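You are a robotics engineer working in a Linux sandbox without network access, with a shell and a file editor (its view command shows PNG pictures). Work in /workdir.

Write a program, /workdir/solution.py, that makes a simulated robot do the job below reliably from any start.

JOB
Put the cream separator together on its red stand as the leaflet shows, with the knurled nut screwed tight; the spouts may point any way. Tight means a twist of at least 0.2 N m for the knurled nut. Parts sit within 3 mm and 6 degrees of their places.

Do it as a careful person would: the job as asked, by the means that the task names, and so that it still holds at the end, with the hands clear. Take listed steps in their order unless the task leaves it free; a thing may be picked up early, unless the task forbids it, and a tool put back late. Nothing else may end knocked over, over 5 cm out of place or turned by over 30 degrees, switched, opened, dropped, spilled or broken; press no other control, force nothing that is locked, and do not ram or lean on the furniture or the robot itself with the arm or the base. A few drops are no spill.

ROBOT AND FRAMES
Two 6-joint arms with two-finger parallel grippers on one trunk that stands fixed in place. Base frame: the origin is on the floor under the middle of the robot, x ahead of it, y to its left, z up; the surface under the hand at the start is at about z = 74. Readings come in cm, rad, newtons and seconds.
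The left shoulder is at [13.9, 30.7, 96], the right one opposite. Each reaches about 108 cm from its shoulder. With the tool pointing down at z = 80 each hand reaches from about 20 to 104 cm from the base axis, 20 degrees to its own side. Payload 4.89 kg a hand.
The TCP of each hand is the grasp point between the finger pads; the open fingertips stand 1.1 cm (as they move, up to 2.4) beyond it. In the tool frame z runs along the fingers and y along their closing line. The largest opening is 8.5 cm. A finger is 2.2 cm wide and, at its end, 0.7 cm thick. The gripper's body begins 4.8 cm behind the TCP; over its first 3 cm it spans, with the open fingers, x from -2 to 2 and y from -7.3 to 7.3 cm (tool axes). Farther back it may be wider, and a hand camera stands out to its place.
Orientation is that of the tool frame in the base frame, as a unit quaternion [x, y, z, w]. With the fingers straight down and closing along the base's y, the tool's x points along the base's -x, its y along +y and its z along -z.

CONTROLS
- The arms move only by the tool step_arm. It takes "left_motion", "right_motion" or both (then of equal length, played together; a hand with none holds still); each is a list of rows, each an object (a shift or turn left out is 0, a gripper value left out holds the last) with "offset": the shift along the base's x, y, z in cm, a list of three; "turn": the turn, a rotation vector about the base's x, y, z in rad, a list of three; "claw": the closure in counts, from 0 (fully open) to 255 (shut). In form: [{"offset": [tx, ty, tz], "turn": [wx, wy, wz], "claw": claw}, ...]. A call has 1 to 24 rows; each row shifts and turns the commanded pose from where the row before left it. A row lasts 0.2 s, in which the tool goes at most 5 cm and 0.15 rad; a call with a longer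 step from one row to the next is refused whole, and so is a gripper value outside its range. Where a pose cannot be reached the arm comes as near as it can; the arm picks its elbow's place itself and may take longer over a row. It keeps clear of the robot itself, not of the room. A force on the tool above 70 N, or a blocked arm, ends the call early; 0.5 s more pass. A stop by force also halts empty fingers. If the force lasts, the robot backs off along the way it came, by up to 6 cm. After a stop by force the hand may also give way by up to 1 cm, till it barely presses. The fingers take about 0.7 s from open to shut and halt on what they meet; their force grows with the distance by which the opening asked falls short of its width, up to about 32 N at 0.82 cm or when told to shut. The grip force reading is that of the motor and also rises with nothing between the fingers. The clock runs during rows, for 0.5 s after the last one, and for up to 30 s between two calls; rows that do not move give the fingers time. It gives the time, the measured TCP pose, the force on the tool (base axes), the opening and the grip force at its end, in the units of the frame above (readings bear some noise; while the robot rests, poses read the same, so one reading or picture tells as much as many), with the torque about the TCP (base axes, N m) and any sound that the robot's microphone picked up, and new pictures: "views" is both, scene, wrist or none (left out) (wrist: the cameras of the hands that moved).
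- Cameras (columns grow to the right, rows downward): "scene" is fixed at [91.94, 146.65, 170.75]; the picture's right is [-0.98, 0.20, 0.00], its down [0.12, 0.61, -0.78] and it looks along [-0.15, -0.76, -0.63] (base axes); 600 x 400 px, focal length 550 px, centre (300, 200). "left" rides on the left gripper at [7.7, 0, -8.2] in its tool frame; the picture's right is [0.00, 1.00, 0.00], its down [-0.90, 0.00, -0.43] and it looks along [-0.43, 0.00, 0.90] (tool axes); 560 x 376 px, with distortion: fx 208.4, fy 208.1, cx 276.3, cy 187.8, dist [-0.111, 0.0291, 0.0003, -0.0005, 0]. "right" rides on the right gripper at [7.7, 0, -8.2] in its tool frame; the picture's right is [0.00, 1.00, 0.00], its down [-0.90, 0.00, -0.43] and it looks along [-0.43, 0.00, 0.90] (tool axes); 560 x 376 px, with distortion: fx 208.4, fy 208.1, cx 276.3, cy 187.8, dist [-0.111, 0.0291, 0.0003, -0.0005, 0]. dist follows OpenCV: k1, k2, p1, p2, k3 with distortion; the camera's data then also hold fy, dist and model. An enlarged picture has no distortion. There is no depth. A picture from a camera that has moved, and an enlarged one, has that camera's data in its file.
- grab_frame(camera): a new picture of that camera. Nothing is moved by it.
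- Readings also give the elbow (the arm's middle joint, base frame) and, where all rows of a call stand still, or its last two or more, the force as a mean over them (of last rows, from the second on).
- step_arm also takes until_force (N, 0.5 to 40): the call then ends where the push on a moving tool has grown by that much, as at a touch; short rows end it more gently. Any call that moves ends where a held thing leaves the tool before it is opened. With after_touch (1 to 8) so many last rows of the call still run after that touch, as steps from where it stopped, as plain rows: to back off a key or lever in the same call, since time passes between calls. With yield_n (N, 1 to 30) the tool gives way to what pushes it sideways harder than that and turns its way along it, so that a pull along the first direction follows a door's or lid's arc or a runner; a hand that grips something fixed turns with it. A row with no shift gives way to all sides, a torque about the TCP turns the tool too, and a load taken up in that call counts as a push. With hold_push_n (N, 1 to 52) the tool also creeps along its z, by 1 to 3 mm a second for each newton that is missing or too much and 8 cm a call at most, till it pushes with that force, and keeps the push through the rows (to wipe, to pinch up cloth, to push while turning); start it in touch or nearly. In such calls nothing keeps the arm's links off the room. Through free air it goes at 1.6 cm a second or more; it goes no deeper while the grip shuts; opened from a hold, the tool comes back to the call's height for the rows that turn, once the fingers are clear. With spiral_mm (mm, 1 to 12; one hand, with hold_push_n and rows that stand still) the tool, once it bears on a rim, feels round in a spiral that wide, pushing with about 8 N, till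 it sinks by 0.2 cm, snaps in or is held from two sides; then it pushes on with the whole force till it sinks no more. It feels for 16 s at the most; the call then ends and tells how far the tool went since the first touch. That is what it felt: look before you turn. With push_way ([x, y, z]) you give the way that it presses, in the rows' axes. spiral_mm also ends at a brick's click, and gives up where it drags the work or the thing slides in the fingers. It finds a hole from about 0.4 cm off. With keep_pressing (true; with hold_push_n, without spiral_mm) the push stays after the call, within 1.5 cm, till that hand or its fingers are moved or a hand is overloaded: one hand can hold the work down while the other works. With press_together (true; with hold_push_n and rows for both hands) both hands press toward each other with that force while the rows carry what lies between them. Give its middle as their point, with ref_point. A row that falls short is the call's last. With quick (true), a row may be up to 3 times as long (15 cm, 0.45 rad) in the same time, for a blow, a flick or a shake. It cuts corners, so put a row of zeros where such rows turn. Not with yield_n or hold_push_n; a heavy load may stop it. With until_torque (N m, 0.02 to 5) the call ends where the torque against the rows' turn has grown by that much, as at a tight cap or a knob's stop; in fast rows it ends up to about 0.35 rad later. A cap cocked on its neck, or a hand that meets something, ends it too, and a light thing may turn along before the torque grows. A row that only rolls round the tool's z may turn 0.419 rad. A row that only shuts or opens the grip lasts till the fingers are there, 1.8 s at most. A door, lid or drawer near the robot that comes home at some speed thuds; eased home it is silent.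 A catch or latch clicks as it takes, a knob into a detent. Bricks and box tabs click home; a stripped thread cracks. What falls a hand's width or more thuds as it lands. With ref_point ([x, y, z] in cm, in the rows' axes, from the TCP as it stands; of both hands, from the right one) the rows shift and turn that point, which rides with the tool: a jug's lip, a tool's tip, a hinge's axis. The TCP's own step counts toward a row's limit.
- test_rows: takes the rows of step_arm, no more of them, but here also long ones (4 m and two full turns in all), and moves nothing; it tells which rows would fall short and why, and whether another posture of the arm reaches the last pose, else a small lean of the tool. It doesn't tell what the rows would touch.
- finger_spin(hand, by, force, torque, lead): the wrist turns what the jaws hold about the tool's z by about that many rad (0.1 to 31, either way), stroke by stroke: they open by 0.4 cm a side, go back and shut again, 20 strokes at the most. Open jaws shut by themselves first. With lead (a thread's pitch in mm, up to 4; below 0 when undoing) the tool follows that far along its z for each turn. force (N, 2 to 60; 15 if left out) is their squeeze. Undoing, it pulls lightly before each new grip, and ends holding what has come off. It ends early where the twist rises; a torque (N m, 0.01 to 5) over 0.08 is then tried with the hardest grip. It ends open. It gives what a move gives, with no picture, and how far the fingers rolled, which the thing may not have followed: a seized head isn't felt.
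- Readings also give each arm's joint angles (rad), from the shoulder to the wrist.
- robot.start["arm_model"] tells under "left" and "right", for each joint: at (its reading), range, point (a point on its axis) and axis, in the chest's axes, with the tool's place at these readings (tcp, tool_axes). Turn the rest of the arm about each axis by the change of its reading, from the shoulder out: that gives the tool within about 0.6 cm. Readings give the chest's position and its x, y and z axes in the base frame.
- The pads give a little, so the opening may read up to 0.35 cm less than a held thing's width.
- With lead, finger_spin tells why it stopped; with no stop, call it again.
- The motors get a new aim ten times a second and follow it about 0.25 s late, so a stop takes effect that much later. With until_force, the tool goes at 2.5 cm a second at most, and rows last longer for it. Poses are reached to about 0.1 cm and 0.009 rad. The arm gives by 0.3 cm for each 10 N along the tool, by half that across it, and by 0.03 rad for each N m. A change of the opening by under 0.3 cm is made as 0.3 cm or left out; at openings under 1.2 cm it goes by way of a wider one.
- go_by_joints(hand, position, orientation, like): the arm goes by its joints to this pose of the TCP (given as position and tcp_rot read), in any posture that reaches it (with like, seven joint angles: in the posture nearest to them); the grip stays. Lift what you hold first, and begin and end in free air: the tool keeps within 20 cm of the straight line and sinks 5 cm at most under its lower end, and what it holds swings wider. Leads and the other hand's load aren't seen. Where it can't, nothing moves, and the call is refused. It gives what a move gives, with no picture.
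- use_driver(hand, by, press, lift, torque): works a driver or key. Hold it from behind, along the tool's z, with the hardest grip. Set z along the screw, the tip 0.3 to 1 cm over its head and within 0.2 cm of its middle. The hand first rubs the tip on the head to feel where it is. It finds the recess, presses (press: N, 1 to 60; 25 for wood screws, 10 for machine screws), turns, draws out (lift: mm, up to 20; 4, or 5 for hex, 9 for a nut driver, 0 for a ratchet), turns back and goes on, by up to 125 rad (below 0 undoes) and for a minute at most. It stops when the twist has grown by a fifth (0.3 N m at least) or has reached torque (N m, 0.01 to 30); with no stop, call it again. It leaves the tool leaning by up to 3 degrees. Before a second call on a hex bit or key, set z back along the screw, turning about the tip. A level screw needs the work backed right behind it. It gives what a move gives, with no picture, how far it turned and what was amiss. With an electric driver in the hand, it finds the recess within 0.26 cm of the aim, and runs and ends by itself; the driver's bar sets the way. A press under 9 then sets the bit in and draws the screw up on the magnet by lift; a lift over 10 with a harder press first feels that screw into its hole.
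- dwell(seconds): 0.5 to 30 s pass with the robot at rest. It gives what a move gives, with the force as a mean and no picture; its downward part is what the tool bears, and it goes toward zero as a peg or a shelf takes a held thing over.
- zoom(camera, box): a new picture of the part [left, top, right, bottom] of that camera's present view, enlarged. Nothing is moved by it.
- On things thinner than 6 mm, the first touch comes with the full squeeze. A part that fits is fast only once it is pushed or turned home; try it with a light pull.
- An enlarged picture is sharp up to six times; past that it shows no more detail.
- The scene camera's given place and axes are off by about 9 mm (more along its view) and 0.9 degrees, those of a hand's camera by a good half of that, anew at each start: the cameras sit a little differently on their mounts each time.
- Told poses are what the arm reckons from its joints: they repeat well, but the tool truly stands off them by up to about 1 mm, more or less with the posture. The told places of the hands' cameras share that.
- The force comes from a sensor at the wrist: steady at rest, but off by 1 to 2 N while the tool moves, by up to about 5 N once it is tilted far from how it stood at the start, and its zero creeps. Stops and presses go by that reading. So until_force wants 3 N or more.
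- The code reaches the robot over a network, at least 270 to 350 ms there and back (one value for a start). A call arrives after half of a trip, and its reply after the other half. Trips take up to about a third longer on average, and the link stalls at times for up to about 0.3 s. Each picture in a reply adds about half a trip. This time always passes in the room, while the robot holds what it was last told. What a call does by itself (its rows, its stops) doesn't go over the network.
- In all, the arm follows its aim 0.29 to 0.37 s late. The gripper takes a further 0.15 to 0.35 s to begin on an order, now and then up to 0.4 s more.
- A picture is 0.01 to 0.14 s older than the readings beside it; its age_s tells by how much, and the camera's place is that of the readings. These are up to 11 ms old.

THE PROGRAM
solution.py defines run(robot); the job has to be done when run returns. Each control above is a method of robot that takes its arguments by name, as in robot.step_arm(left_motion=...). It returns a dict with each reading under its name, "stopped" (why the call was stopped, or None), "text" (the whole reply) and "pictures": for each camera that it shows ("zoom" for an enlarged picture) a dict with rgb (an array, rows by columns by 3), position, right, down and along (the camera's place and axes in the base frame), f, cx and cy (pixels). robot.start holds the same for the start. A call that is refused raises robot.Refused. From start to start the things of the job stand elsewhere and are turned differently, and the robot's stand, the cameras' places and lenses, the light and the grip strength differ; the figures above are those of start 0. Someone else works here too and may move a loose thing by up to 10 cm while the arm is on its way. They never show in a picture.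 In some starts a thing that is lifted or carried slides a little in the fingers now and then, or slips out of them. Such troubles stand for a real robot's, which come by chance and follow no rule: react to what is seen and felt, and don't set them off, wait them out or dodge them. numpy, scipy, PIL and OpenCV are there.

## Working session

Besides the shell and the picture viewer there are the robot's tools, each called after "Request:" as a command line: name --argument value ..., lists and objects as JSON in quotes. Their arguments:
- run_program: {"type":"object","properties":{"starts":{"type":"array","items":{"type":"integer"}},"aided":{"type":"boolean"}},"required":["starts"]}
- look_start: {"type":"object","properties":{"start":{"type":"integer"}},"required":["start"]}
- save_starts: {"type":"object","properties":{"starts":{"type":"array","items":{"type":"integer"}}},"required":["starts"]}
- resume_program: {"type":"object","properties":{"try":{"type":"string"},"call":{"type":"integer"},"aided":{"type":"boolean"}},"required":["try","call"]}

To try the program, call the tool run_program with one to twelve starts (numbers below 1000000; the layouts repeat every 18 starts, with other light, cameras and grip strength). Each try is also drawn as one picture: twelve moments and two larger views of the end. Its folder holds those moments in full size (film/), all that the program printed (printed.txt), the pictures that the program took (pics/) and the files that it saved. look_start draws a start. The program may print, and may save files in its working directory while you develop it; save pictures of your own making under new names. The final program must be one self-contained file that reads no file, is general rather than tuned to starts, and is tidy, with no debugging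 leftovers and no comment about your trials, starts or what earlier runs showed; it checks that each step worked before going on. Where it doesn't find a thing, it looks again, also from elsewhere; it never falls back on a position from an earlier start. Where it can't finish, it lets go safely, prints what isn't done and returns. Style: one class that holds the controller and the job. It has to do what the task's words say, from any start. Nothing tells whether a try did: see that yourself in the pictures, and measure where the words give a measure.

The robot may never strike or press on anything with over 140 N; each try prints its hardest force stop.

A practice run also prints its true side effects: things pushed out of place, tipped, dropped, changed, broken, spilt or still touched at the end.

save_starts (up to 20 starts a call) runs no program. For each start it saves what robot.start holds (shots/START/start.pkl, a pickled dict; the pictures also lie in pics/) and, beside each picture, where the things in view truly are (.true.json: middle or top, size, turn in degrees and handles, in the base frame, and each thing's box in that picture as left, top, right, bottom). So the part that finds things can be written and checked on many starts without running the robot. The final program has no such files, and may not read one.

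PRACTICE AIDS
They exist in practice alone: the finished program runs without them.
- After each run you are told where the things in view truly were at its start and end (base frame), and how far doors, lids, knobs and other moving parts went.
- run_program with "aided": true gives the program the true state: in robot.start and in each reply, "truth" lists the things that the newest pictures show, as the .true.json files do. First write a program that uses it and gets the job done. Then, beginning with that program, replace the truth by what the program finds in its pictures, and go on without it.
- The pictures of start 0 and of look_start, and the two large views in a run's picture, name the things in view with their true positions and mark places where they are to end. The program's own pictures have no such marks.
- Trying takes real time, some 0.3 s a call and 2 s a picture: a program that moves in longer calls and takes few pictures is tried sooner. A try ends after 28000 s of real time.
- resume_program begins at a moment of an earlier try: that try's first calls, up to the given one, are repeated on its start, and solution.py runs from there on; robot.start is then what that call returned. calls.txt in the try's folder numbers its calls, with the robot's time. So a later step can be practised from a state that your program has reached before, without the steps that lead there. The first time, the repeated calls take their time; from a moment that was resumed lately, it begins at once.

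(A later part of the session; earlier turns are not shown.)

```bash
cd /workdir; cat src/a_head.py; sed -n 1,330p src/d_job.py
```

```text
"""Puts the cream separator together on its red stand, in the leaflet's order.

Every part is a body of revolution, so it is found and measured by the circles that it shows
to the hand camera. Lengths are in cm. A frame is a 4 x 4 matrix; a part's frame lies in the
middle of its foot. A tool pose is (x, y, z, yaw, lean about x, lean about y), with the yaw
unwrapped so that the last wrist joint stays within its range between two poses.
"""
import itertools
from contextlib import suppress
from types import SimpleNamespace

import cv2
import numpy as np
from scipy.ndimage import gaussian_filter1d, minimum_filter1d
from scipy.optimize import least_squares
from scipy.spatial.transform import Rotation
from scipy.special import jv

# outline: the section (radius, height); rims: the circles that show as edges, side_rims: from the side;
# rest, seat: the foot's height over the table while waiting and when fitted;
# drop: how far over its seat it is let go; onto: the part that guides it in;
# holder: (radius, height) of what it waits on, cues: its circles;
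# lies: the tilts, in degrees, in which it may come to rest after a fall;
# grip: radius of the pinched wall (0: across the middle), lowest and highest point of the
# pads' contact, width held, opening before; pipe: (height, length) of a spout's pipe.
PARTS = {
    'stand': dict(
        outline=[(0, 0), (3.5, 0), (5.6, 7.6), (5.6, 8.1), (5.13, 8.82), (4.69, 8.82), (4.69, 7.85),
                 (1.2, 7.85), (1.2, 8.5), (.48, 8.5), (.48, 10.1), (.3, 10.24), (0, 10.24)],
        rims=[(5.095, 8.79), (4.66, 8.79), (1.19, 8.47)], rest=0),
    'bowl bottom': dict(
        outline=[(0, 0), (3.9, 0), (3.9, .45), (3.25, .45), (3.1, 1.1), (1.15, 1.1), (1.15, 3), (.8, 3),
                 (.8, 7.95), (.75, 9.3), (0, 9.3)],
        rims=[(3.9, .45), (3.1, 1.1), (.75, 9.3), (.47, 9.3)], lies=(12, 110),
        rest=0, seat=8.5, onto='stand', grip=(0, 6.2, 9.3, 1.6, 4.5)),
    'rubber ring': dict(
        outline=[(3.35, 0), (3.8, 0), (3.8, .3), (3.35, .3)], rims=[(3.8, .3), (3.35, .3)], lies=range(10, 91, 10),
        rest=2, seat=8.95, drop=1.15, onto='bowl bottom', holder=(6, 2), grip=(3.575, -.4, .3, .4, 1.8)),
    'skimming disc': dict(
        outline=[(2.55, 0), (2.9, 0), (2.9, .25), (1.15, 2.05), (.85, 2.05), (.85, 1.75)],
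        rims=[(2.9, .25), (1.15, 2.05), (.85, 2.05)], lies=range(10, 181, 10),
        rest=2.45, seat=9.95, onto='bowl bottom', holder=(1, 5.2), grip=(0, -.6, 1, 5.76, 7.2)),
    'necked disc': dict(
        outline=[(2.55, 0), (2.9, 0), (2.9, .25), (1.15, 2.05), (1.15, 3.6), (.85, 3.6), (.85, 1.75)],
        rims=[(2.9, .25), (1.15, 3.6), (.85, 3.6)], lies=range(10, 181, 10),
        rest=2.45, seat=12.45, onto='bowl bottom', holder=(1, 5.2), grip=(0, 2.25, 3.6, 2.3, 4.5)),
    'bowl hood': dict(
        outline=[(0, 0), (3.6, 0), (3.6, 3.7), (1.6, 5.73), (1.6, 7.1), (1.5, 7.2), (0, 7.2)],
        rims=[(3.6, 3.7), (3.6, 0), (1.5, 7.2), (.85, 7.2)], lies=(12, 90, 120, 180),
        rest=0, seat=9.15, onto='bowl bottom', grip=(0, 5.9, 7.2, 3.17, 5.2)),
    'knurled nut': dict(
        outline=[(0, 0), (1.5, 0), (1.5, 1.1), (1.42, 1.2), (0, 1.2)],
        rims=[(1.42, 1.2), (.82, 1.2), (1.5, 0)], lies=(20, 45, 70, 90),
        rest=0, seat=16.45, onto='bowl bottom', grip=(0, .25, 1.2, 2.95, 5)),
    'skim milk spout': dict(
        outline=[(5.2, 0), (5.55, 0), (5.55, 6.6), (5.45, 6.75), (5.15, 7.08), (4.9, 7.08), (5.1, 4.2),
                 (3.25, 6.06), (3.05, 6.06), (5.2, 3.6)],
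        rims=[(5.12, 7.08), (3.25, 6.06), (3.05, 6.06), (5.55, 0)],
        rest=0, seat=8.12, drop=.18, onto='stand', grip=(5.25, 5.75, 7.08, .75, 1.9), pipe=(5.05, 11.45)),
    'cream spout': dict(
        outline=[(5.2, 0), (5.55, 0), (5.55, 2.8), (5.15, 3.24), (4.9, 3.24), (5.1, 1), (1.97, 1.98),
                 (1.97, 1.7), (5.2, .5)],
        rims=[(5.15, 3.24), (1.97, 1.98), (5.55, 0)],
        rest=0, seat=14.5, drop=.1, onto='skim milk spout', grip=(5.3, 1.75, 3.24, .77, 2.2), pipe=(1.2, 10.5)),
    'float chamber': dict(
        outline=[(5.2, 0), (5.6, 0), (5.6, 4), (5.2, 4.65), (4.95, 4.65), (5.1, 1.47), (3.3, 1.47),
                 (3.3, 2.4), (3.1, 2.4), (3.1, 1.47), (0, 1.47), (0, 1.2), (5.2, 1.2)],
        rims=[(5.2, 4.65), (3.22, 2.4), (.27, 1.47), (5.6, 0)],
        rest=0, seat=17.03, drop=.12, onto='cream spout', grip=(5.3, 2.85, 4.65, .72, 2.2)),
    'float': dict(
        outline=[(0, 0), (2.8, 0), (2.8, 1.1), (2.73, 1.2), (.65, 1.2), (.65, 2.75), (.61, 2.8), (0, 2.8)],
        rims=[(2.73, 1.2), (2.8, 0), (.61, 2.8)], lies=(15, 143, 180),
        rest=0, seat=18.55, onto='float chamber', grip=(0, 1.45, 2.8, 1.3, 3.2)),
    'milk tank': dict(
        outline=[(0, 0), (5.5, 0), (8.3, 4), (9.15, 7.95), (8.85, 7.95), (8, 4), (5.3, .95), (1.12, .95),
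                 (1.12, 3), (0, 3)],
        rims=[(9.1, 7.95), (1.12, 3), (.72, 3)],
        rest=0, seat=21.08, drop=.12, onto='float chamber', grip=(8.6, 5.45, 7.95, .45, 2.4), flare=.17),
    'tap plug': dict(
        outline=[(0, 0), (.35, 0), (.55, .55), (.55, 2), (.4, 2.2), (.4, 7.6), (.6, 7.6), (.9, 7.8),
                 (.9, 9.15), (.57, 9.5), (0, 9.5)],
        rims=[(.9, 9.15), (.9, 7.8)], side_rims=[(.57, 9.5), (.6, 7.6)], cues=[(2.2, -.1), (1.2, 2.05)],
        lies=(87.5, 110), rest=.8, seat=22.3, onto='milk tank', holder=(2.2, 2.9), grip=(0, 7.7, 9.5, 1.8, 4)),
    # The two ends that have to meet closely, each as it sits in the tap plug's frame when that is home.
    'plug foot': dict(
        outline=[(0, 0), (.35, 0), (.55, .55), (.55, 2), (.4, 2.2), (.4, 4.5), (0, 4.5)], rims=[(.51, .41)]),
    'tube': dict(outline=[(0, 0), (1.12, 0), (1.12, 1.8), (0, 1.8)], rims=[(1.12, 1.8), (.72, 1.8)]),
}
ORDER = (['bowl bottom', 'rubber ring'] + 5 * ['skimming disc'] +
         ['necked disc', 'bowl hood', 'knurled nut', 'skim milk spout', 'cream spout',
          'float chamber', 'float', 'milk tank', 'tap plug'])
# Where a part shows its colour (radius, height), and that colour against the table's as the
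# logarithms of red to green, blue to green and brightness.
STEEL = (-.18, .3, .05)
TINTS = {
    'bowl bottom': (2.3, 1.1, STEEL), 'rubber ring': (3.57, .3, (.37, 0, -.4)),
    'skimming disc': (2, 1.2, STEEL), 'necked disc': (2, 1.2, (.08, -.6, -.5)),
    'bowl hood': (2.6, 4.75, STEEL), 'knurled nut': (1.15, 1.2, (0, -.2, -.1)),
    'skim milk spout': (4, 5.4, (-.5, .6, -1.1)), 'cream spout': (3.2, 1.65, (0, -.55, -.2)),
    'float chamber': (2, 1.47, STEEL), 'float': (1.8, 1.2, STEEL),
    'milk tank': (4, 1, STEEL), 'tap plug': (.5, 8.7, (-.15, .28, -1.2)),
}
KNURL = (1.5, .6, (.1, -.6, -.45))    # the same for the nut's ribbed wall, which shows when it has tipped
LEAFLET = (21, 15.1, 26.5)     # half its width, how far back and how high its top edge is
DISC_PITCH = .5                # how much higher each skimming disc sits than the last
TIGHT = .35                    # N m on the nut; the job asks for 0.2
SLACK = .22                    # how far from its seat a fitted part may be; the job allows 0.3
ATTEMPTS = 12                  # for each part
TABLE = 74.0                   # first guess of the table's height
DOWN = np.diag([-1., 1., -1.])
UP = np.array([0., 0., 1.])
TURNS = np.arange(24) * np.pi / 12


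def combinations(*choices):
    """One row for each way to pick a value from each of these."""
    return np.array(list(itertools.product(*choices)), float)


def spin(vector):
    """Rotation matrices of rotation vectors."""
    vector = np.asarray(vector, float)
    return Rotation.from_rotvec(vector.reshape(-1, 3)).as_matrix().reshape(vector.shape + (3,))


def frame(origin, axes=np.eye(3)):
    origin, axes = np.asarray(origin, float), np.asarray(axes, float)
    result = np.zeros(np.broadcast_shapes(origin.shape[:-1], axes.shape[:-2]) + (4, 4))
    result[..., :3, :3], result[..., :3, 3], result[..., 3, 3] = axes, origin, 1
    return result


def carry(frames, points):
    """Points given in these frames, as seen from outside."""
    return points @ np.swapaxes(frames[..., :3, :3], -1, -2) + frames[..., None, :3, 3]


def norm(vectors):
    return np.sqrt(np.square(vectors).sum(-1))


def unit(vectors):
    return vectors / (norm(vectors)[..., None] + 1e-9)


def circle(radius, height, angles):
    return np.stack(np.broadcast_arrays(radius * np.cos(angles), radius * np.sin(angles), height), -1)


def swing(axis):
    """Rotation vectors of the shortest turns from straight up to these axes."""
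    return unit(np.cross(UP, axis)) * np.arccos(np.clip(axis[..., 2:], -1, 1))


def upright(pose):
    """A frame's axes after the shortest turn that sets it upright."""
    return spin(-swing(pose[:3, 2])) @ pose[:3, :3]


def turned(angles):
    """Frames turned about the upright by these angles."""
    return frame(np.zeros(3), spin(np.asarray(angles)[..., None] * UP))


def tool_frames(poses):
    lean = np.concatenate([poses[..., 4:], np.zeros_like(poses[..., :1])], -1)
    return frame(poses[..., :3], spin(poses[..., 3:4] * UP) @ spin(lean) @ DOWN)


def fingertip(gap):
    """How far the fingertips stand beyond the TCP at this opening."""
    return 5.715 * np.sqrt(1 - (gap / 11.43 - .1028) ** 2) - 3.283


def extent(kind):
    """A part's radius and height."""
    return np.max(PARTS[kind]['outline'], 0)


def is_wide(kind):
    return extent(kind)[0] > 5


def tilt_of(pose):
    return np.arccos(np.clip(pose[..., 2, 2], -1, 1))


def shows_knurl(kind, pose):
    return kind == 'knurled nut' and tilt_of(pose) > .5


def middle_of(kind, pose):
    return pose[..., :3, 3] + pose[..., :3, 2] * extent(kind)[1] / 2


def lowest(kind, pose):
    """The height of a part's lowest point."""
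    radii, heights = np.transpose(PARTS[kind]['outline'])
    return pose[..., 2, 3] + np.min(heights * pose[..., 2, 2:3] - radii * norm(pose[..., None, :2, 2]), -1)


def laid(kind, axes):
    """Frames with these axes for a part that rests on the level of the origin, its middle over it."""
    poses = frame(-axes[..., 2] * extent(kind)[1] / 2, axes)
    poses[..., 2, 3] -= lowest(kind, poses)
    return poses


def hold_for(kind, pose):
    """A part's grip as in PARTS; one that lies on its head is taken across its foot instead."""
    width = 2 * extent(kind)[0]
    return (0, -.6, 1, width, min(width + 1.4, 8.5)) if pose[2, 2] < -.42 else PARTS[kind]['grip']


class Assembler:
    """Holds the controller and the job."""

    def __init__(self, robot):
        self.robot = robot
        self.state = robot.start
        self.random = np.random.default_rng(0)
        self.hand, self.helper = 'left', 'right'
        self.table = TABLE
        self.mount_error = np.zeros(6)
        self.leaflet = None
        self.first_looks = []
        self.stack = []
        self.waiting = []
        self.holders = []
        self.homes = {}
        self.held = None
        self.lost_at = {}
        self.empty_places = []
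        self.unreached = []
        self.sections = {kind: self.section(kind) for kind in PARTS}

    # ------------------------------------------------------------------ getting to know the table

    def survey(self):
        """Finds the stand, the leaflet and the parts, and measures how the hand camera sits."""
        start = [self.view_of(picture, camera) for camera, picture in self.robot.start['pictures'].items()]
        foot, _ = self.spot_stand(start)
        self.hand, self.helper = sorted(('left', 'right'), key=lambda hand: norm(self.shoulder(hand) - foot))
        self.park(self.helper)
        out = unit((foot - self.shoulder(self.hand)) * (1, 1, 0))
        views = []
        for ahead, aside in ((-14, 0), (10, 0), (0, 25), (0, -25), (-35, 0)):
            views += self.first_look(foot + ahead * out + aside * np.cross(UP, out))
            place, redness = self.spot_stand(views[::2])
            if len(views) >= 4 and redness > .8:
                break
        else:
            raise RuntimeError('the red stand is nowhere to be seen')
        self.stack = [SimpleNamespace(kind='stand', pose=frame(place))]
        self.find_leaflet(start + views[::2])
        views += self.first_look(carry(self.leaflet, np.array([[-30., -14, 0]]))[0])
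        self.measure_stand()
        for point in ((36, -24, 0), (36, 0, 0)):
            views += self.first_look(carry(self.leaflet, np.array([point], float))[0])
        self.find_leaflet(views[::2])
        self.recognise(views)
        for point in ((-38, 4, 0), (45, 12, 0), (0, -32, 0), (-35, -30, 0), (50, -30, 0)):
            if self.missing():
                views += self.first_look(carry(self.leaflet, np.array([point], float))[0])
                self.recognise(views[-6:])
        for thing in self.waiting:
            self.homes[thing.kind] = thing.pose
            if 'holder' in PARTS[thing.kind]:
                radius, height = PARTS[thing.kind]['holder']
                self.holders.append((*thing.pose[:2, 3], radius, self.table + height))

    def first_look(self, point):
        """Views of the table round a point. They are kept, to tell later what is new there."""
        views = self.look_at(point)
        self.first_looks.append((self.tool(), views))
        return views

    def park(self, hand):
        """Takes a hand out of the way, to its own side."""
        shoulder = self.shoulder(hand)
        self.travel(frame(shoulder + (42, 7 * np.sign(shoulder[1]), 19), DOWN), hand)

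    def measure_stand(self):
        """Looks at the stand from near and far and from several sides, to calibrate the camera on it."""
        views, stand = [], self.stack[0].pose
        for attempt, wanted in enumerate((.77, .7, .6)):
            out = unit(stand[:2, 3] - self.shoulder(self.hand)[:2])
            heading = np.arctan2(out[1], out[0])
            for height, turn, aside in ((33, .4, 12), (19, 1.4, 0), (14.5, 0, 0), (19, -1.4, 0)):
                yaw = heading + turn + .3 * attempt
                point = stand[:3, 3] + circle(aside, height, yaw + np.pi / 2)
                self.travel(tool_frames(np.r_[point, yaw, 0, 0]), gap=8.5)
                views.append(self.close_view('stand', stand))
            if any(self.calibrate(views, stand[:3, 3]) > wanted for _ in range(3)):
                return
            self.mount_error, self.table = np.zeros(6), TABLE
            stand = self.stack[0].pose = frame(self.spot_stand(views + self.look_at(stand[:3, 3]))[0])
        raise RuntimeError('the stand could not be measured')

    def search(self, kind):
        """The nearest waiting part of a kind. If one is missing, looks where it was lost, then everywhere."""
        around = np.r_[self.lost_at.get(kind, self.stack[0].pose[:3, 3])[:2], self.table]
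        self.scan(kind, around + [(0, 0, 0), (-5, 6, 0), (-5, -6, 0)], 22)
        if kind in self.missing():
            self.find_new(kind)
        places = np.array([(36., -24, 0), (36, 2, 0), (5, -28, 0), (-28, -22, 0), (-35, 0, 0)])
        self.scan(kind, carry(self.leaflet, places), 27)
        known = [thing for thing in self.waiting if thing.kind == kind]
        if not known:
            doubted, self.empty_places = self.empty_places, []
            raise (RuntimeError if doubted else LookupError)('the %s is nowhere to be seen' % kind)
        return min(known, key=lambda thing: norm(thing.pose[:2, 3] - self.stack[0].pose[:2, 3]) -
                   99 * (not self.at_rest(kind, thing.pose)))

    def scan(self, kind, points, distance):
        """Looks at one point after another for upright parts, till none of this kind is missing."""
        views = []
        for point in points:
            with suppress(RuntimeError):
                if kind in self.missing():
                    views += self.look_at(point, distance)
                    self.recognise(views[-4:], fallen=True)

    def find_new(self, kind):
        """Repeats the first looks, and looks closely at what is new in them till the part is found."""
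        views, olds = [], []
        for tool, old in self.first_looks:
            with suppress(RuntimeError):
                self.travel(tool, gap=0)
                views += self.look()
                olds += old
        self.recognise(views, fallen=True)
        if not views or kind not in self.missing():
            return
        for point in self.suspects(kind, list(map(self.only_new, views, olds))):
            with suppress(RuntimeError):
                if kind in self.missing():
                    self.spot_fallen(kind, np.r_[point[:2], self.table])

    def spot_fallen(self, kind, around):
        """Looks at a place from three sides and adds a part that lies near it to the waiting ones."""
        views = [self.without_known(self.look_at(around + shift, 20)[1]) for shift in circle(6, 0, TURNS[4::8])]
        pose, quality = self.fit_fallen(kind, around, 3.2, views)
        if self.likeness(kind, pose, quality, views) > .3:
            self.waiting.append(SimpleNamespace(kind=kind, pose=self.with_heading(kind, pose, views)))

    # ------------------------------------------------------------------ taking a part

    def forget(self, thing):
        self.waiting = [other for other in self.waiting if other is not thing]

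    def doubt(self, thing, reason):
        """Drops what is known of a waiting part, so that it is searched for, and raises."""
        self.forget(thing)
        self.lost_at.setdefault(thing.kind, thing.pose[:3, 3])
        self.empty_places.append(middle_of(thing.kind, thing.pose))
        raise RuntimeError('the %s is %s' % (thing.kind, reason))

    def locate(self, thing, views, spread):
        """Measures a waiting part anew and tells how far from its known place it is."""
        kind, before = thing.kind, thing.pose
        resting, on_table = self.at_rest(kind, before), not self.over_stand(before)
        lying = on_table and tilt_of(before) > 1     # its height is known better than one view could tell it
        pose, quality = self.fit(kind, before, views, (spread, spread, .03, 0, 0, .03 * lying))
        if quality < (.45 if lying else .6) or not (resting or lying):
            fits = [self.fit(kind, before, views, (spread, spread, .4, .12, .12, 0), tries=9000)]
            if on_table and not resting and fits[0][1] < .75:
                fits.append(self.fit_fallen(kind, middle_of(kind, before), 2.4, views))
            for askew, better in fits:
                if better > max(quality + .05, .55) and lowest(kind, askew) > self.table - .5:
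                    pose, quality = askew, better
        if quality < .4 or quality < .6 and on_table and self.tint_match(kind, pose, views) < .05:
            self.doubt(thing, 'not where it was')
        for level in self.table + np.array([0, PARTS[kind]['rest']]):
            if pose[2, 2] > np.cos(.08) and .1 < abs(pose[2, 3] - level) < .5:
                flat, fair = self.fit(kind, frame([*pose[:2, 3], level], upright(pose)), views, (.2, .2, 0, 0, 0, 0))
                pose = flat if fair > quality - .15 else pose
        if kind == 'rubber ring' and not resting:
            pose = self.with_heading(kind, pose, views)
        if kind not in self.missing():
            self.lost_at.pop(kind, None)
        thing.pose = pose
        return norm(pose[:3, 3] - before[:3, 3]) + 8 * norm(pose[:3, :3] - before[:3, :3]).max()

    def take(self, thing, place):
        """Looks at a waiting part from just above, pinches it so that it can go to a place, and lifts it."""
        kind, thing.goal = thing.kind, place
        for _ in range(3):
            if 'pipe' in PARTS[kind]:
                self.bring_near(thing)
            thing.hold, rise = hold_for(kind, thing.pose), self.rise_over(kind, thing.pose)
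            width, opening = thing.hold[3:]
            grip, thing.direct = self.plan_grip(thing)
            self.travel(frame(rise) @ thing.pose @ grip, gap=opening)
            if self.locate(thing, [self.close_view(kind, thing.pose)], .5) < 1:
                break
        else:
            self.doubt(thing, 'not clearly seen')
        pose = thing.pose
        goal = pose @ grip
        self.play(self.rows_to(frame(rise) @ goal, pace=.5))
        if self.play(self.rows_by(goal[:3, 3] - self.tool()[:3, 3], 1.5), until_force=8):
            if self.tool()[2, 3] > goal[2, 3] + (.25 if tilt_of(pose) < 1 else 1.1):
                self.play(self.rows_by(rise, 3))
                self.unreached.append(goal)
                raise RuntimeError('the fingers met something over the %s' % kind)
        back = np.linalg.inv(self.tool())
        pinch = pose @ self.pinch_of(kind, grip[None])[0]
        self.play([{'claw': self.counts(width - 1)}])
        if not max(.5 * width - .1, width - .6) < self.gap() < width + .45:
            self.release(opening, rise)
            thing.misses = getattr(thing, 'misses', 0) + 1
            if thing.misses > 1:
                self.doubt(thing, 'not between the fingers')
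            raise RuntimeError('the fingers did not close on the %s' % kind)
        self.forget(thing)
        thing.grip, thing.pinch, self.held = back @ pose, back @ pinch, thing
        self.play([{'claw': 255, **row} for row in self.rows_by(self.clear_of(pose), 1.5)])
        self.check_hold()

    def release(self, opening, shift, hand=None):
        if (hand or self.hand) == self.hand:
            self.held = None
        self.play([{'claw': self.counts(opening)}, {}] + self.rows_by(shift, 2.5), hand)

    # ------------------------------------------------------------------ a spout that stands too far off

    def bring_near(self, spout):
        """Looks at a spout, and moves it by its pipe for as long as the fingers can't get at its wall."""
        for _ in range(5):
            views = self.look_at(spout.pose[:3, 3] + 3 * UP, 22)
            self.locate(spout, views, 1)
            spout.pose = self.with_heading(spout.kind, spout.pose, views)
            if self.over_stand(spout.pose) or self.ways_to_take(spout)[2].max() > 1:
                return
            pinch, room = self.pipe_pinch(spout, spout.pose)
            if room > 1.2:
                self.drag(spout, pinch)
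            else:
                self.swing_pipe(spout)

    def room_without(self, thing, tools, gap, **options):
        """The room at tool frames, were this waiting part not there."""
        waiting = self.waiting
        self.forget(thing)
        room = self.clearance(tools, self.hand, gap, **options)
        self.waiting = waiting
        return room

    def pipe_pinch(self, spout, pose):
        """The roomiest tool frame that pinches the end of a spout's pipe at this place, and its room."""
        height, length = PARTS[spout.kind]['pipe']
        angles = combinations(np.arange(-1.1, 1.11, .07), np.arange(-.3, .91, .07), (0, np.pi))
        tools = pose @ frame([length - 1.4, 0, height], Rotation.from_euler('XYZ', angles).as_matrix() @ DOWN)
        tools = tools @ frame([0, 0, -1.5])
        room = np.minimum(*(self.room_without(spout, tools @ frame(-back * UP), 4.5) for back in (0, 4)))
        return tools[np.argmax(room)], room.max()

    def drag(self, spout, pinch):
        """Pulls a spout by its pipe over the table, to where its wall can be pinched."""
        start = spout.pose
        shifts = circle(np.array([6., 8, 10, 12, 14])[:, None], 0, TURNS).reshape(-1, 3)
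        costs = 0
        for share in (.4, .7, 1):
            moves = frame(share * shifts)
            room = self.room_without(spout, moves @ pinch, 4.5, near=[spout],
                                     load=carry(moves @ start, self.hull(spout.kind)))
            costs = np.maximum(costs, self.strain(room))
        for index in np.flatnonzero(costs < 900):
            spout.pose = frame(shifts[index]) @ start
            costs[index] += 2 * np.square(max(4 - self.ways_to_take(spout)[2].max(), 0))
        spout.pose, shift = start, shifts[np.argmin(costs)]
        if costs.min() > 900:
            raise RuntimeError('there is no room to pull the %s nearer' % spout.kind)
        back = -4 * pinch[:3, 2]
        self.travel(frame(back) @ pinch, gap=4.5)
        self.play(self.rows_by(-back, 1), until_force=8)
        self.play([{'claw': 255}])
        if self.gap() > .6:
            before = self.tool()[:3, 3]
            self.play(self.rows_by(shift, 1), until_force=15)
            spout.pose = frame((self.tool()[:3, 3] - before) * (1, 1, 0)) @ start
        self.release(4.5, back)

    def swing_pipe(self, spout):
        """Turns a spout's pipe into reach by pushing it with the tap plug, and puts the plug back."""
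        height, length = PARTS[spout.kind]['pipe']

        def swung(angle):
            """A spout that is pushed at its pipe turns about a point behind its middle."""
            return spout.pose @ frame([-3, 0, 0]) @ turned(angle) @ frame([3, 0, 0])

        angle = max((.4, .6, .8, 1, 1.3, -.4, -.6, -.8, -1, -1.3),
                    key=lambda angle: self.pipe_pinch(spout, swung(angle))[1] - .5 * abs(angle))
        points = carry(swung(np.linspace(-.21 * np.sign(angle), angle - .12 * np.sign(angle), 5)),
                       np.array([[length - 1.8, 0, height]]))[:, 0]
        plug = self.search('tap plug')
        self.take(plug, self.homes.get(plug.kind, plug.pose))
        way = self.plan_sweep(spout, [points[0] + 3.2 * UP, *points, points[-1] + 3.2 * UP])
        if way is not None:
            self.travel(way[0])
            if not self.play(self.rows_along(self.poses_of(way[:-1], self.hand), .15), until_force=9):
                spout.pose = swung(angle)
            self.play(self.rows_by(3.2 * UP, 1.5))
        self.put_back()
        if way is None:
            raise LookupError('the %s is out of reach' % spout.kind)

    def plan_sweep(self, spout, points):
        """Tool frames that lead the held plug's lower end through these points, if there is room."""
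        leans = combinations(np.arange(-20, 21) * .05, np.arange(-20, 21) * .05, [0])
        leans = leans[norm(leans) < 1]
        best, least = None, 900
        for turn in TURNS[::4]:
            tools = [frame(point, spin(leans)) @ turned(turn) @ frame(-.9 * UP) @ np.linalg.inv(self.held.grip)
                     for point in points]
            costs = [self.strain(self.room_without(spout, choices, 1.8)) + 200 * np.maximum(norm(leans) - .7, 0)
                     for choices in tools]
            changes = 300 * np.square(leans[:, None] - leans).sum(-1)
            for index in range(len(points) - 2, -1, -1):
                costs[index] += (changes + costs[index + 1]).min(1)
            picks = [np.argmin(costs[0])]
            for cost in costs[1:]:
                picks.append(np.argmin(changes[picks[-1]] + cost))
            if costs[0].min() < least:
                best, least = np.array([choices[pick] for choices, pick in zip(tools, picks)]), costs[0].min()
        return best

    # ------------------------------------------------------------------ fitting a part

    def bodies(self):
        return [(thing.kind, thing.pose) for thing in self.stack]

    def measure_held(self):
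        """Measures how the held part sits in the fingers."""
        thing, tool = self.held, self.tool()
        pose = tool @ thing.grip
        view = self.close_view(thing.kind, pose)
        sag = 0 if thing.hold[0] == 0 else .04 if thing.kind == 'rubber ring' else .08
        spread = np.array((.25, .06 + 1.5 * sag, .1 + sag, .015 + sag, .05, .02))
        pinch = tool @ thing.pinch
        pose, quality = self.fit(thing.kind, pose, [view], spread, pinch)
        if quality < .5:
            pose, quality = max((pose, quality), self.fit(thing.kind, tool @ thing.grip, [view, self.wide_view()],
                                                          3 * spread, pinch, tries=9000), key=lambda fit: fit[1])
        self.check_hold()
        if quality > .3:
            thing.grip = np.linalg.inv(tool) @ pose

    def lower(self, distance, force, slow=1.3):
        """Lowers the hand, the last stretch slowly, till it meets this force. Tells whether it did."""
        slow = min(distance, slow)
        rows = self.rows_by(-UP * (distance - slow), 1.5) + self.rows_by(-UP * slow, max(.14, slow / 18))
        stopped = self.play(rows, until_force=force)
        self.check_hold()
        return bool(stopped)

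    def height_left(self):
        """How high the held part is over its goal."""
        return (self.tool() @ self.held.grip)[2, 3] - self.held.goal[2, 3]

    def hover(self, height):
        """Brings the held part exactly over its goal, this high."""
        for _ in range(4):
            miss = (self.held.goal - self.tool() @ self.held.grip)[:3, 3] + height * UP
```

```bash
cd /workdir; sed -n 330,621p src/d_job.py
```

```text
            miss = (self.held.goal - self.tool() @ self.held.grip)[:3, 3] + height * UP
            if norm(miss * (1, 1, .2)) > .04:
                self.play(self.rows_by(miss, 1))
        self.check_hold()

    def enter_tube(self):
        """Lines the held plug's foot up with the tank's tube, both seen in one picture, and pushes it in."""
        plug = self.held
        self.hover(6.3)
        view = self.close_view('tube', plug.goal)
        foot, quality = self.fit('plug foot', self.tool() @ plug.grip, [view], (.12, .12, 0, 0, 0, 0))
        if quality > .2:
            plug.grip = np.linalg.inv(self.tool()) @ foot
        tube, quality = self.fit('tube', plug.goal, [view], (.2, .2, 0, 0, 0, 0), others=[(plug.kind, foot)])
        if quality > .4:
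            plug.goal = tube
        self.hover(2.2)
        self.lower(self.height_left() + .5, 12, 2.7)
        if self.height_left() > 1.55:
            self.play([{}] * 4, hold_push_n=12, spiral_mm=3, push_way=[0, 0, -1])
        self.measure_held()
        return self.height_left() < 1.55

    def set_down(self):
        """Lowers the held part from over its goal. Tells whether it gets there."""
        kind, seat = self.held.kind, self.held.goal
        if kind == 'tap plug' and self.over_stand(seat):
            return self.enter_tube()
        short = self.release_height(kind, seat)
        touched = self.lower(self.height_left() - short + (0 if short else .5), 5)
        return not touched or self.height_left() < max(short + SLACK, 1.1 if kind == 'knurled nut' else .5)

    def release_height(self, kind, seat):
        """How high over its seat a part is let go, where the hand can't follow it all the way down."""
        if kind == 'skimming disc':
            stem = self.stack[1].pose[2, 3] + extent('bowl bottom')[1]
            return max(.45, stem - 4.5 - (self.tool()[2, 3] - (self.tool() @ self.held.grip)[2, 3]) - seat[2, 3])
        return PARTS[kind].get('drop', 0)

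    def seat(self):
        """Carries the held part over its goal, lowers it there and lets go."""
        thing = self.held
        if not thing.direct:
            self.lay_down()
            raise RuntimeError('the %s was laid down, to take it in a better grip' % thing.kind)
        kind, seat, over = thing.kind, thing.goal, self.clear_of(thing.goal)
        self.travel(frame(over) @ self.plan_seating(TURNS))
        for nudge in ((0, 0), (0, 0), (.12, 0), (-.06, .1), (-.06, -.1), (.2, .15), (-.2, .15), (0, -.25)):
            self.measure_held()
            goal = frame(over + (*nudge, 0)) @ self.plan_seating(np.zeros(1))
            for _ in range(2):
                if norm((self.tool() @ thing.grip - goal @ thing.grip)[:2, 2:] @ [[0, 5], [1, 1]]).max() > .04:
                    self.play(self.rows_to(goal, pace=.4))
            if self.set_down():
                break
            self.play(self.rows_by(over - UP * self.height_left(), 2))
            self.check_hold()
        else:
            raise RuntimeError('the %s does not go down onto its seat' % kind)
        thing.pose = self.tool() @ thing.grip @ frame(-UP * self.release_height(kind, seat))
        top = max(self.top_at(seat), thing.pose[2, 3] + extent(kind)[1])
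        if is_wide(kind):     # a pad that has sunk into the thin wall would drag it along in a wide opening
            self.play([{'claw': self.counts(self.gap() + .45)}, {}])
        self.release(thing.hold[4], UP * max(5, top + 5.4 - self.tool()[2, 3]))

    def lay_down(self):
        """Sets the held part down in free space. If it is left to tip onto its foot, it has to be found anew."""
        thing = self.held
        place, stands = self.plan_laying()
        tool = place @ np.linalg.inv(thing.grip)
        self.travel(frame(4 * UP) @ tool)
        self.lower(4, 5)
        thing.pose, self.lost_at[thing.kind] = self.tool() @ thing.grip, place[:3, 3]
        self.release(thing.hold[4], 4 * (UP - tool[:3, 2]))
        if not stands:
            self.waiting.append(thing)

    def put_back(self):
        """Sets the held part down at its goal, where it goes on waiting."""
        thing = self.held
        self.seat()
        self.waiting.append(thing)

    def inspect(self, thing, lifted=0.):
        """Measures a part on the stand and tells whether it sits in its place, or so much higher."""
        kind, others = thing.kind, self.bodies()[1:2]
        expected = frame(self.seat_of(kind)[:3, 3] + UP * lifted, upright(thing.pose))
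        for again in (True,) if kind == 'rubber ring' else (False, True):
            if again:
                self.aim_at(expected[:3, 3] + UP * extent(kind)[1], 13)
            view = self.close_view(kind, expected)
            thing.pose, quality = self.fit(kind, expected, [view], (.12, .12, .15, .02, .02, 0), others=others)
            if again and quality < .6:
                pose, better = self.fit(kind, expected @ frame(UP), [view], (.5, .5, 1.5, .12, .12, 0),
                                        others=others, tries=9000)
                if better > quality + .1:
                    thing.pose, quality = pose, better
            miss = thing.pose[:3, 3] - expected[:3, 3]
            if (quality > (.35 if again else .6) and max(norm(miss[:2]), abs(miss[2])) < SLACK and
                    thing.pose[2, 2] > np.cos(.07) and (kind != 'rubber ring' or self.shows_rubber(view, expected))):
                return True
        return False

    def shows_rubber(self, view, pose):
        """Whether the ring's red shows all round this place, whose steel has edges much like the ring's."""
        points = carry(pose, circle(*TINTS['rubber ring'][:2], np.arange(36) * np.pi / 18))
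        redness = self.colours(view, points, self.bodies()[1:2])[:, 0]
        return np.sum(redness > .5) > .85 * np.isfinite(redness).sum()

    def add(self, kind):
        """Fits the next part, trying again when it has been moved, is lost or sits badly."""
        thing, askew = None, 0
        for _ in range(ATTEMPTS):
            try:
                if self.held and self.held is not thing:
                    self.put_back()
                if askew == 2 and is_wide(kind) and kind != 'skim milk spout':
                    askew += 1
                    self.mend_below(thing)
                if self.held is None:
                    if not any(thing is other for other in self.waiting):
                        thing = self.search(kind)
                    self.take(thing, self.seat_of(kind))
                self.seat()
                if kind == 'tap plug':
                    self.press_home(thing)
                if kind == 'tap plug' or self.inspect(thing, .85 if kind == 'knurled nut' else 0):
                    self.stack.append(thing)
                    self.empty_places, self.unreached = [], []
                    return
                self.waiting.append(thing)
                askew += 1
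                print('Trying again: the %s does not sit well' % kind)
            except (RuntimeError, self.robot.Refused) as trouble:
                print('Trying again:', trouble)
        raise LookupError('the %s could not be fitted' % kind)

    def mend_below(self, thing):
        """Sets a part that keeps sitting askew aside, and fits the part that bears it anew if that is off."""
        self.take(thing, self.homes.get(thing.kind, thing.pose))
        self.put_back()
        index = [other.kind for other in self.stack].index(PARTS[thing.kind]['onto'])
        if not self.inspect(self.stack[index]):
            self.stack, upper = self.stack[:index], self.stack[index:]
            for other in upper:
                self.waiting.append(other)
                self.add(other.kind)

    def press_home(self, plug):
        """Presses the plug home with the shut fingertips, after setting it upright if it leans.

        It is never lifted again, for it would take the tank along.
        """
        seat, height = self.seat_of(plug.kind), extent(plug.kind)[1]
        for attempt in range(4):
            top = carry(plug.pose, height * UP[None])[0]
            over = frame(top + 5 * UP) @ turned(TURNS) @ frame(np.zeros(3), DOWN)
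            yaws = self.poses_of(np.concatenate([self.tool()[None], over]), self.hand)[:, 3]
            room = self.clearance(frame(-5 * UP) @ over, self.hand, 4)
            over = over[np.argmin(self.strain(room) + np.abs(yaws[1:] - yaws[0]))]
            lean = (seat[:3, 3] - top) * (1, 1, 0)
            if attempt and norm(lean) > .25:
                self.travel(over, gap=4)
                self.play(self.rows_by(-4.7 * UP, 1), until_force=8)
                self.play([{'claw': 255}])
                self.play(self.rows_by(lean, .1))
                self.release(4, 5 * UP)
                over = frame(lean) @ over
            self.travel(over, gap=0)
            self.lower(5 - fingertip(0) + top[2] - seat[2, 3] - height + 1.8, 38, 4)
            self.play(self.rows_by(5 * UP, 1.5))
            if self.inspect(plug):
                return
        raise LookupError('the plug does not sit upright in the tank')

    # ------------------------------------------------------------------ the nut

    def hold_hood(self, turning):
        """The other hand takes the hood from the side and presses it down, so that the bowl can't turn."""
        hood = frame(next(thing for thing in self.stack if thing.kind == 'bowl hood').pose[:3, 3])
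        grips, tilts = self.grips(0, 1, 3.7, 7.2, (1, 1.1, 1.15, 1.2, 1.25, 1.3, 1.35))
        tools = (hood @ turned(np.arange(72) * np.pi / 36)[None] @ grips[:, None]).reshape(-1, 4, 4)
        back = frame([0, 0, -7])
        room = np.minimum(self.clearance(tools, self.helper, 8.5, near=self.stack),
                          self.clearance(tools @ back, self.helper, 8.5, near=self.stack))
        balls, radii, _, _ = self.arm(tools, self.helper, 7.2)
        sweep, sizes, _, _ = self.arm(turning, self.hand, 4.2)
        apart = norm(balls[:, :15, None, None] - sweep[:, :11]) - radii[:15, None, None] - sizes[:11]
        costs = self.strain(room) + 25 * (apart.min((1, 3)) < .9).mean(1) + 3 * np.repeat(tilts, 72)
        if costs.min() > 900:
            raise LookupError('the other hand can not reach the hood')
        goal = tools[np.argmin(costs)]
        self.travel(goal @ back, self.helper, 8.5)
        if self.play(self.rows_by(goal[:3, 3] - self.tool(self.helper)[:3, 3], 1), self.helper, until_force=10):
            if norm(goal[:3, 3] - self.tool(self.helper)[:3, 3]) > 1:
                raise RuntimeError('the other hand met something on its way to the hood')
        self.play([{'claw': 255}], self.helper)
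        if abs(self.gap(self.helper) - 7.1) > .5:
            raise RuntimeError('the other hand did not close on the hood')
        self.play(self.rows_by(-.8 * UP, .2), self.helper)

    def roll_rows(self, angle, step):
        count = max(1, int(np.ceil(abs(angle) / step)))
        return [{'turn': (self.tool()[:3, 2] * angle / count).tolist()} for _ in range(count)]

    def screw_down(self, nut, tools):
        """Turns the nut stroke by stroke till it takes the twist asked for. Tells whether it does."""
        poses = self.poses_of(tools, self.hand)
        order = np.argsort(poses[:, 3])
        free = np.r_[False, self.clearance(tools[order], self.hand, 4.2, near=self.stack + [nut]) > .8, False]
        first, last = max(np.flatnonzero(np.diff(free)).reshape(-1, 2), key=np.ptp, default=(0, 0))
        if last - first < 4:
            raise RuntimeError('there is no room to turn the nut')
        begin, stroke = tools[order[last - 1]], poses[order[last - 1], 3] - poses[order[first], 3]
        self.travel(frame(5 * UP) @ begin, gap=4.4)
        self.play(self.rows_by(begin[:3, 3] + .1 * UP - self.tool()[:3, 3], 1.5), until_force=8)
        snug = False
        for count in range(int(80 / stroke) + 2):
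            idle = self.state[self.hand + '_torque'][2]
            self.play([{'claw': 255}])
            if abs(self.gap() - 2.95) > .4:
                raise RuntimeError('the fingers did not close on the nut')
            if count == 0:
                self.play(self.rows_by(-.2 * UP, .1))
            if snug and self.twist_home(min(stroke, 1.8), idle):
                return True
            yaw = self.poses_of(self.tool()[None], self.hand)[0, 3]
            snug = bool(self.play(self.roll_rows(yaw - poses[order[first], 3], .3), until_torque=.15))
            yaw = self.poses_of(self.tool()[None], self.hand)[0, 3]
            self.play([{'claw': self.counts(4.2)}] + self.roll_rows(yaw - poses[order[last - 1], 3], .41))
        return False

    def twist_home(self, angle, idle):
        """Turns on in small steps, by this angle at most, till the wrist at rest bears the twist asked for."""
        for _ in range(int(angle / .12)):
            self.play(self.roll_rows(.12, .06))
            if self.state[self.hand + '_torque'][2] - idle > TIGHT:
                return True
        return False

    def tighten(self):
        """Screws the nut tight while the other hand keeps the bowl from turning."""
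        nut = self.stack.pop()
        grip = self.grips(0, .35, 1.2, 2.95, (0,))[0][0]
        turning = self.seat_of(nut.kind) @ turned(np.arange(48) * np.pi / 24) @ grip
        for _ in range(3):
            tight = False
            try:
                self.hold_hood(turning)
                tight = self.screw_down(nut, turning)
            except RuntimeError as trouble:
                print('Trying again:', trouble)
            self.release(5, 6 * UP)
            if norm(self.tool(self.helper)[:2, 3] - nut.pose[:2, 3]) < 8:
                self.release(8.5, -8 * self.tool(self.helper)[:3, 2], self.helper)
            if self.inspect(nut) and tight:
                self.stack.append(nut)
                self.park(self.helper)
                return
        raise LookupError('the nut could not be screwed tight')

    # ------------------------------------------------------------------ the job

    def stand_back(self):
        """Puts down what is still held, where it was taken, and takes both hands clear."""
        if self.held:
            self.held.goal = self.held.pose
            with suppress(LookupError, RuntimeError, self.robot.Refused):
                self.seat()
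        with suppress(RuntimeError, self.robot.Refused):
            if self.held:
                self.lower(self.tool()[2, 3] - self.table, 5)
                self.release(self.held.hold[4], 10 * UP)
        for hand in (self.hand, self.helper):
            with suppress(RuntimeError, self.robot.Refused):
                self.park(hand)

    def run(self):
        try:
            self.survey()
            for kind in ORDER:
                self.add(kind)
                if kind == 'knurled nut':
                    self.tighten()
            print('The separator is put together.')
        except (LookupError, RuntimeError, self.robot.Refused) as trouble:
            print('Not finished: %s. Not fitted: %s.' % (trouble, ', '.join(ORDER[max(len(self.stack) - 1, 0):])))
        self.stand_back()


def run(robot):
    Assembler(robot).run()
```

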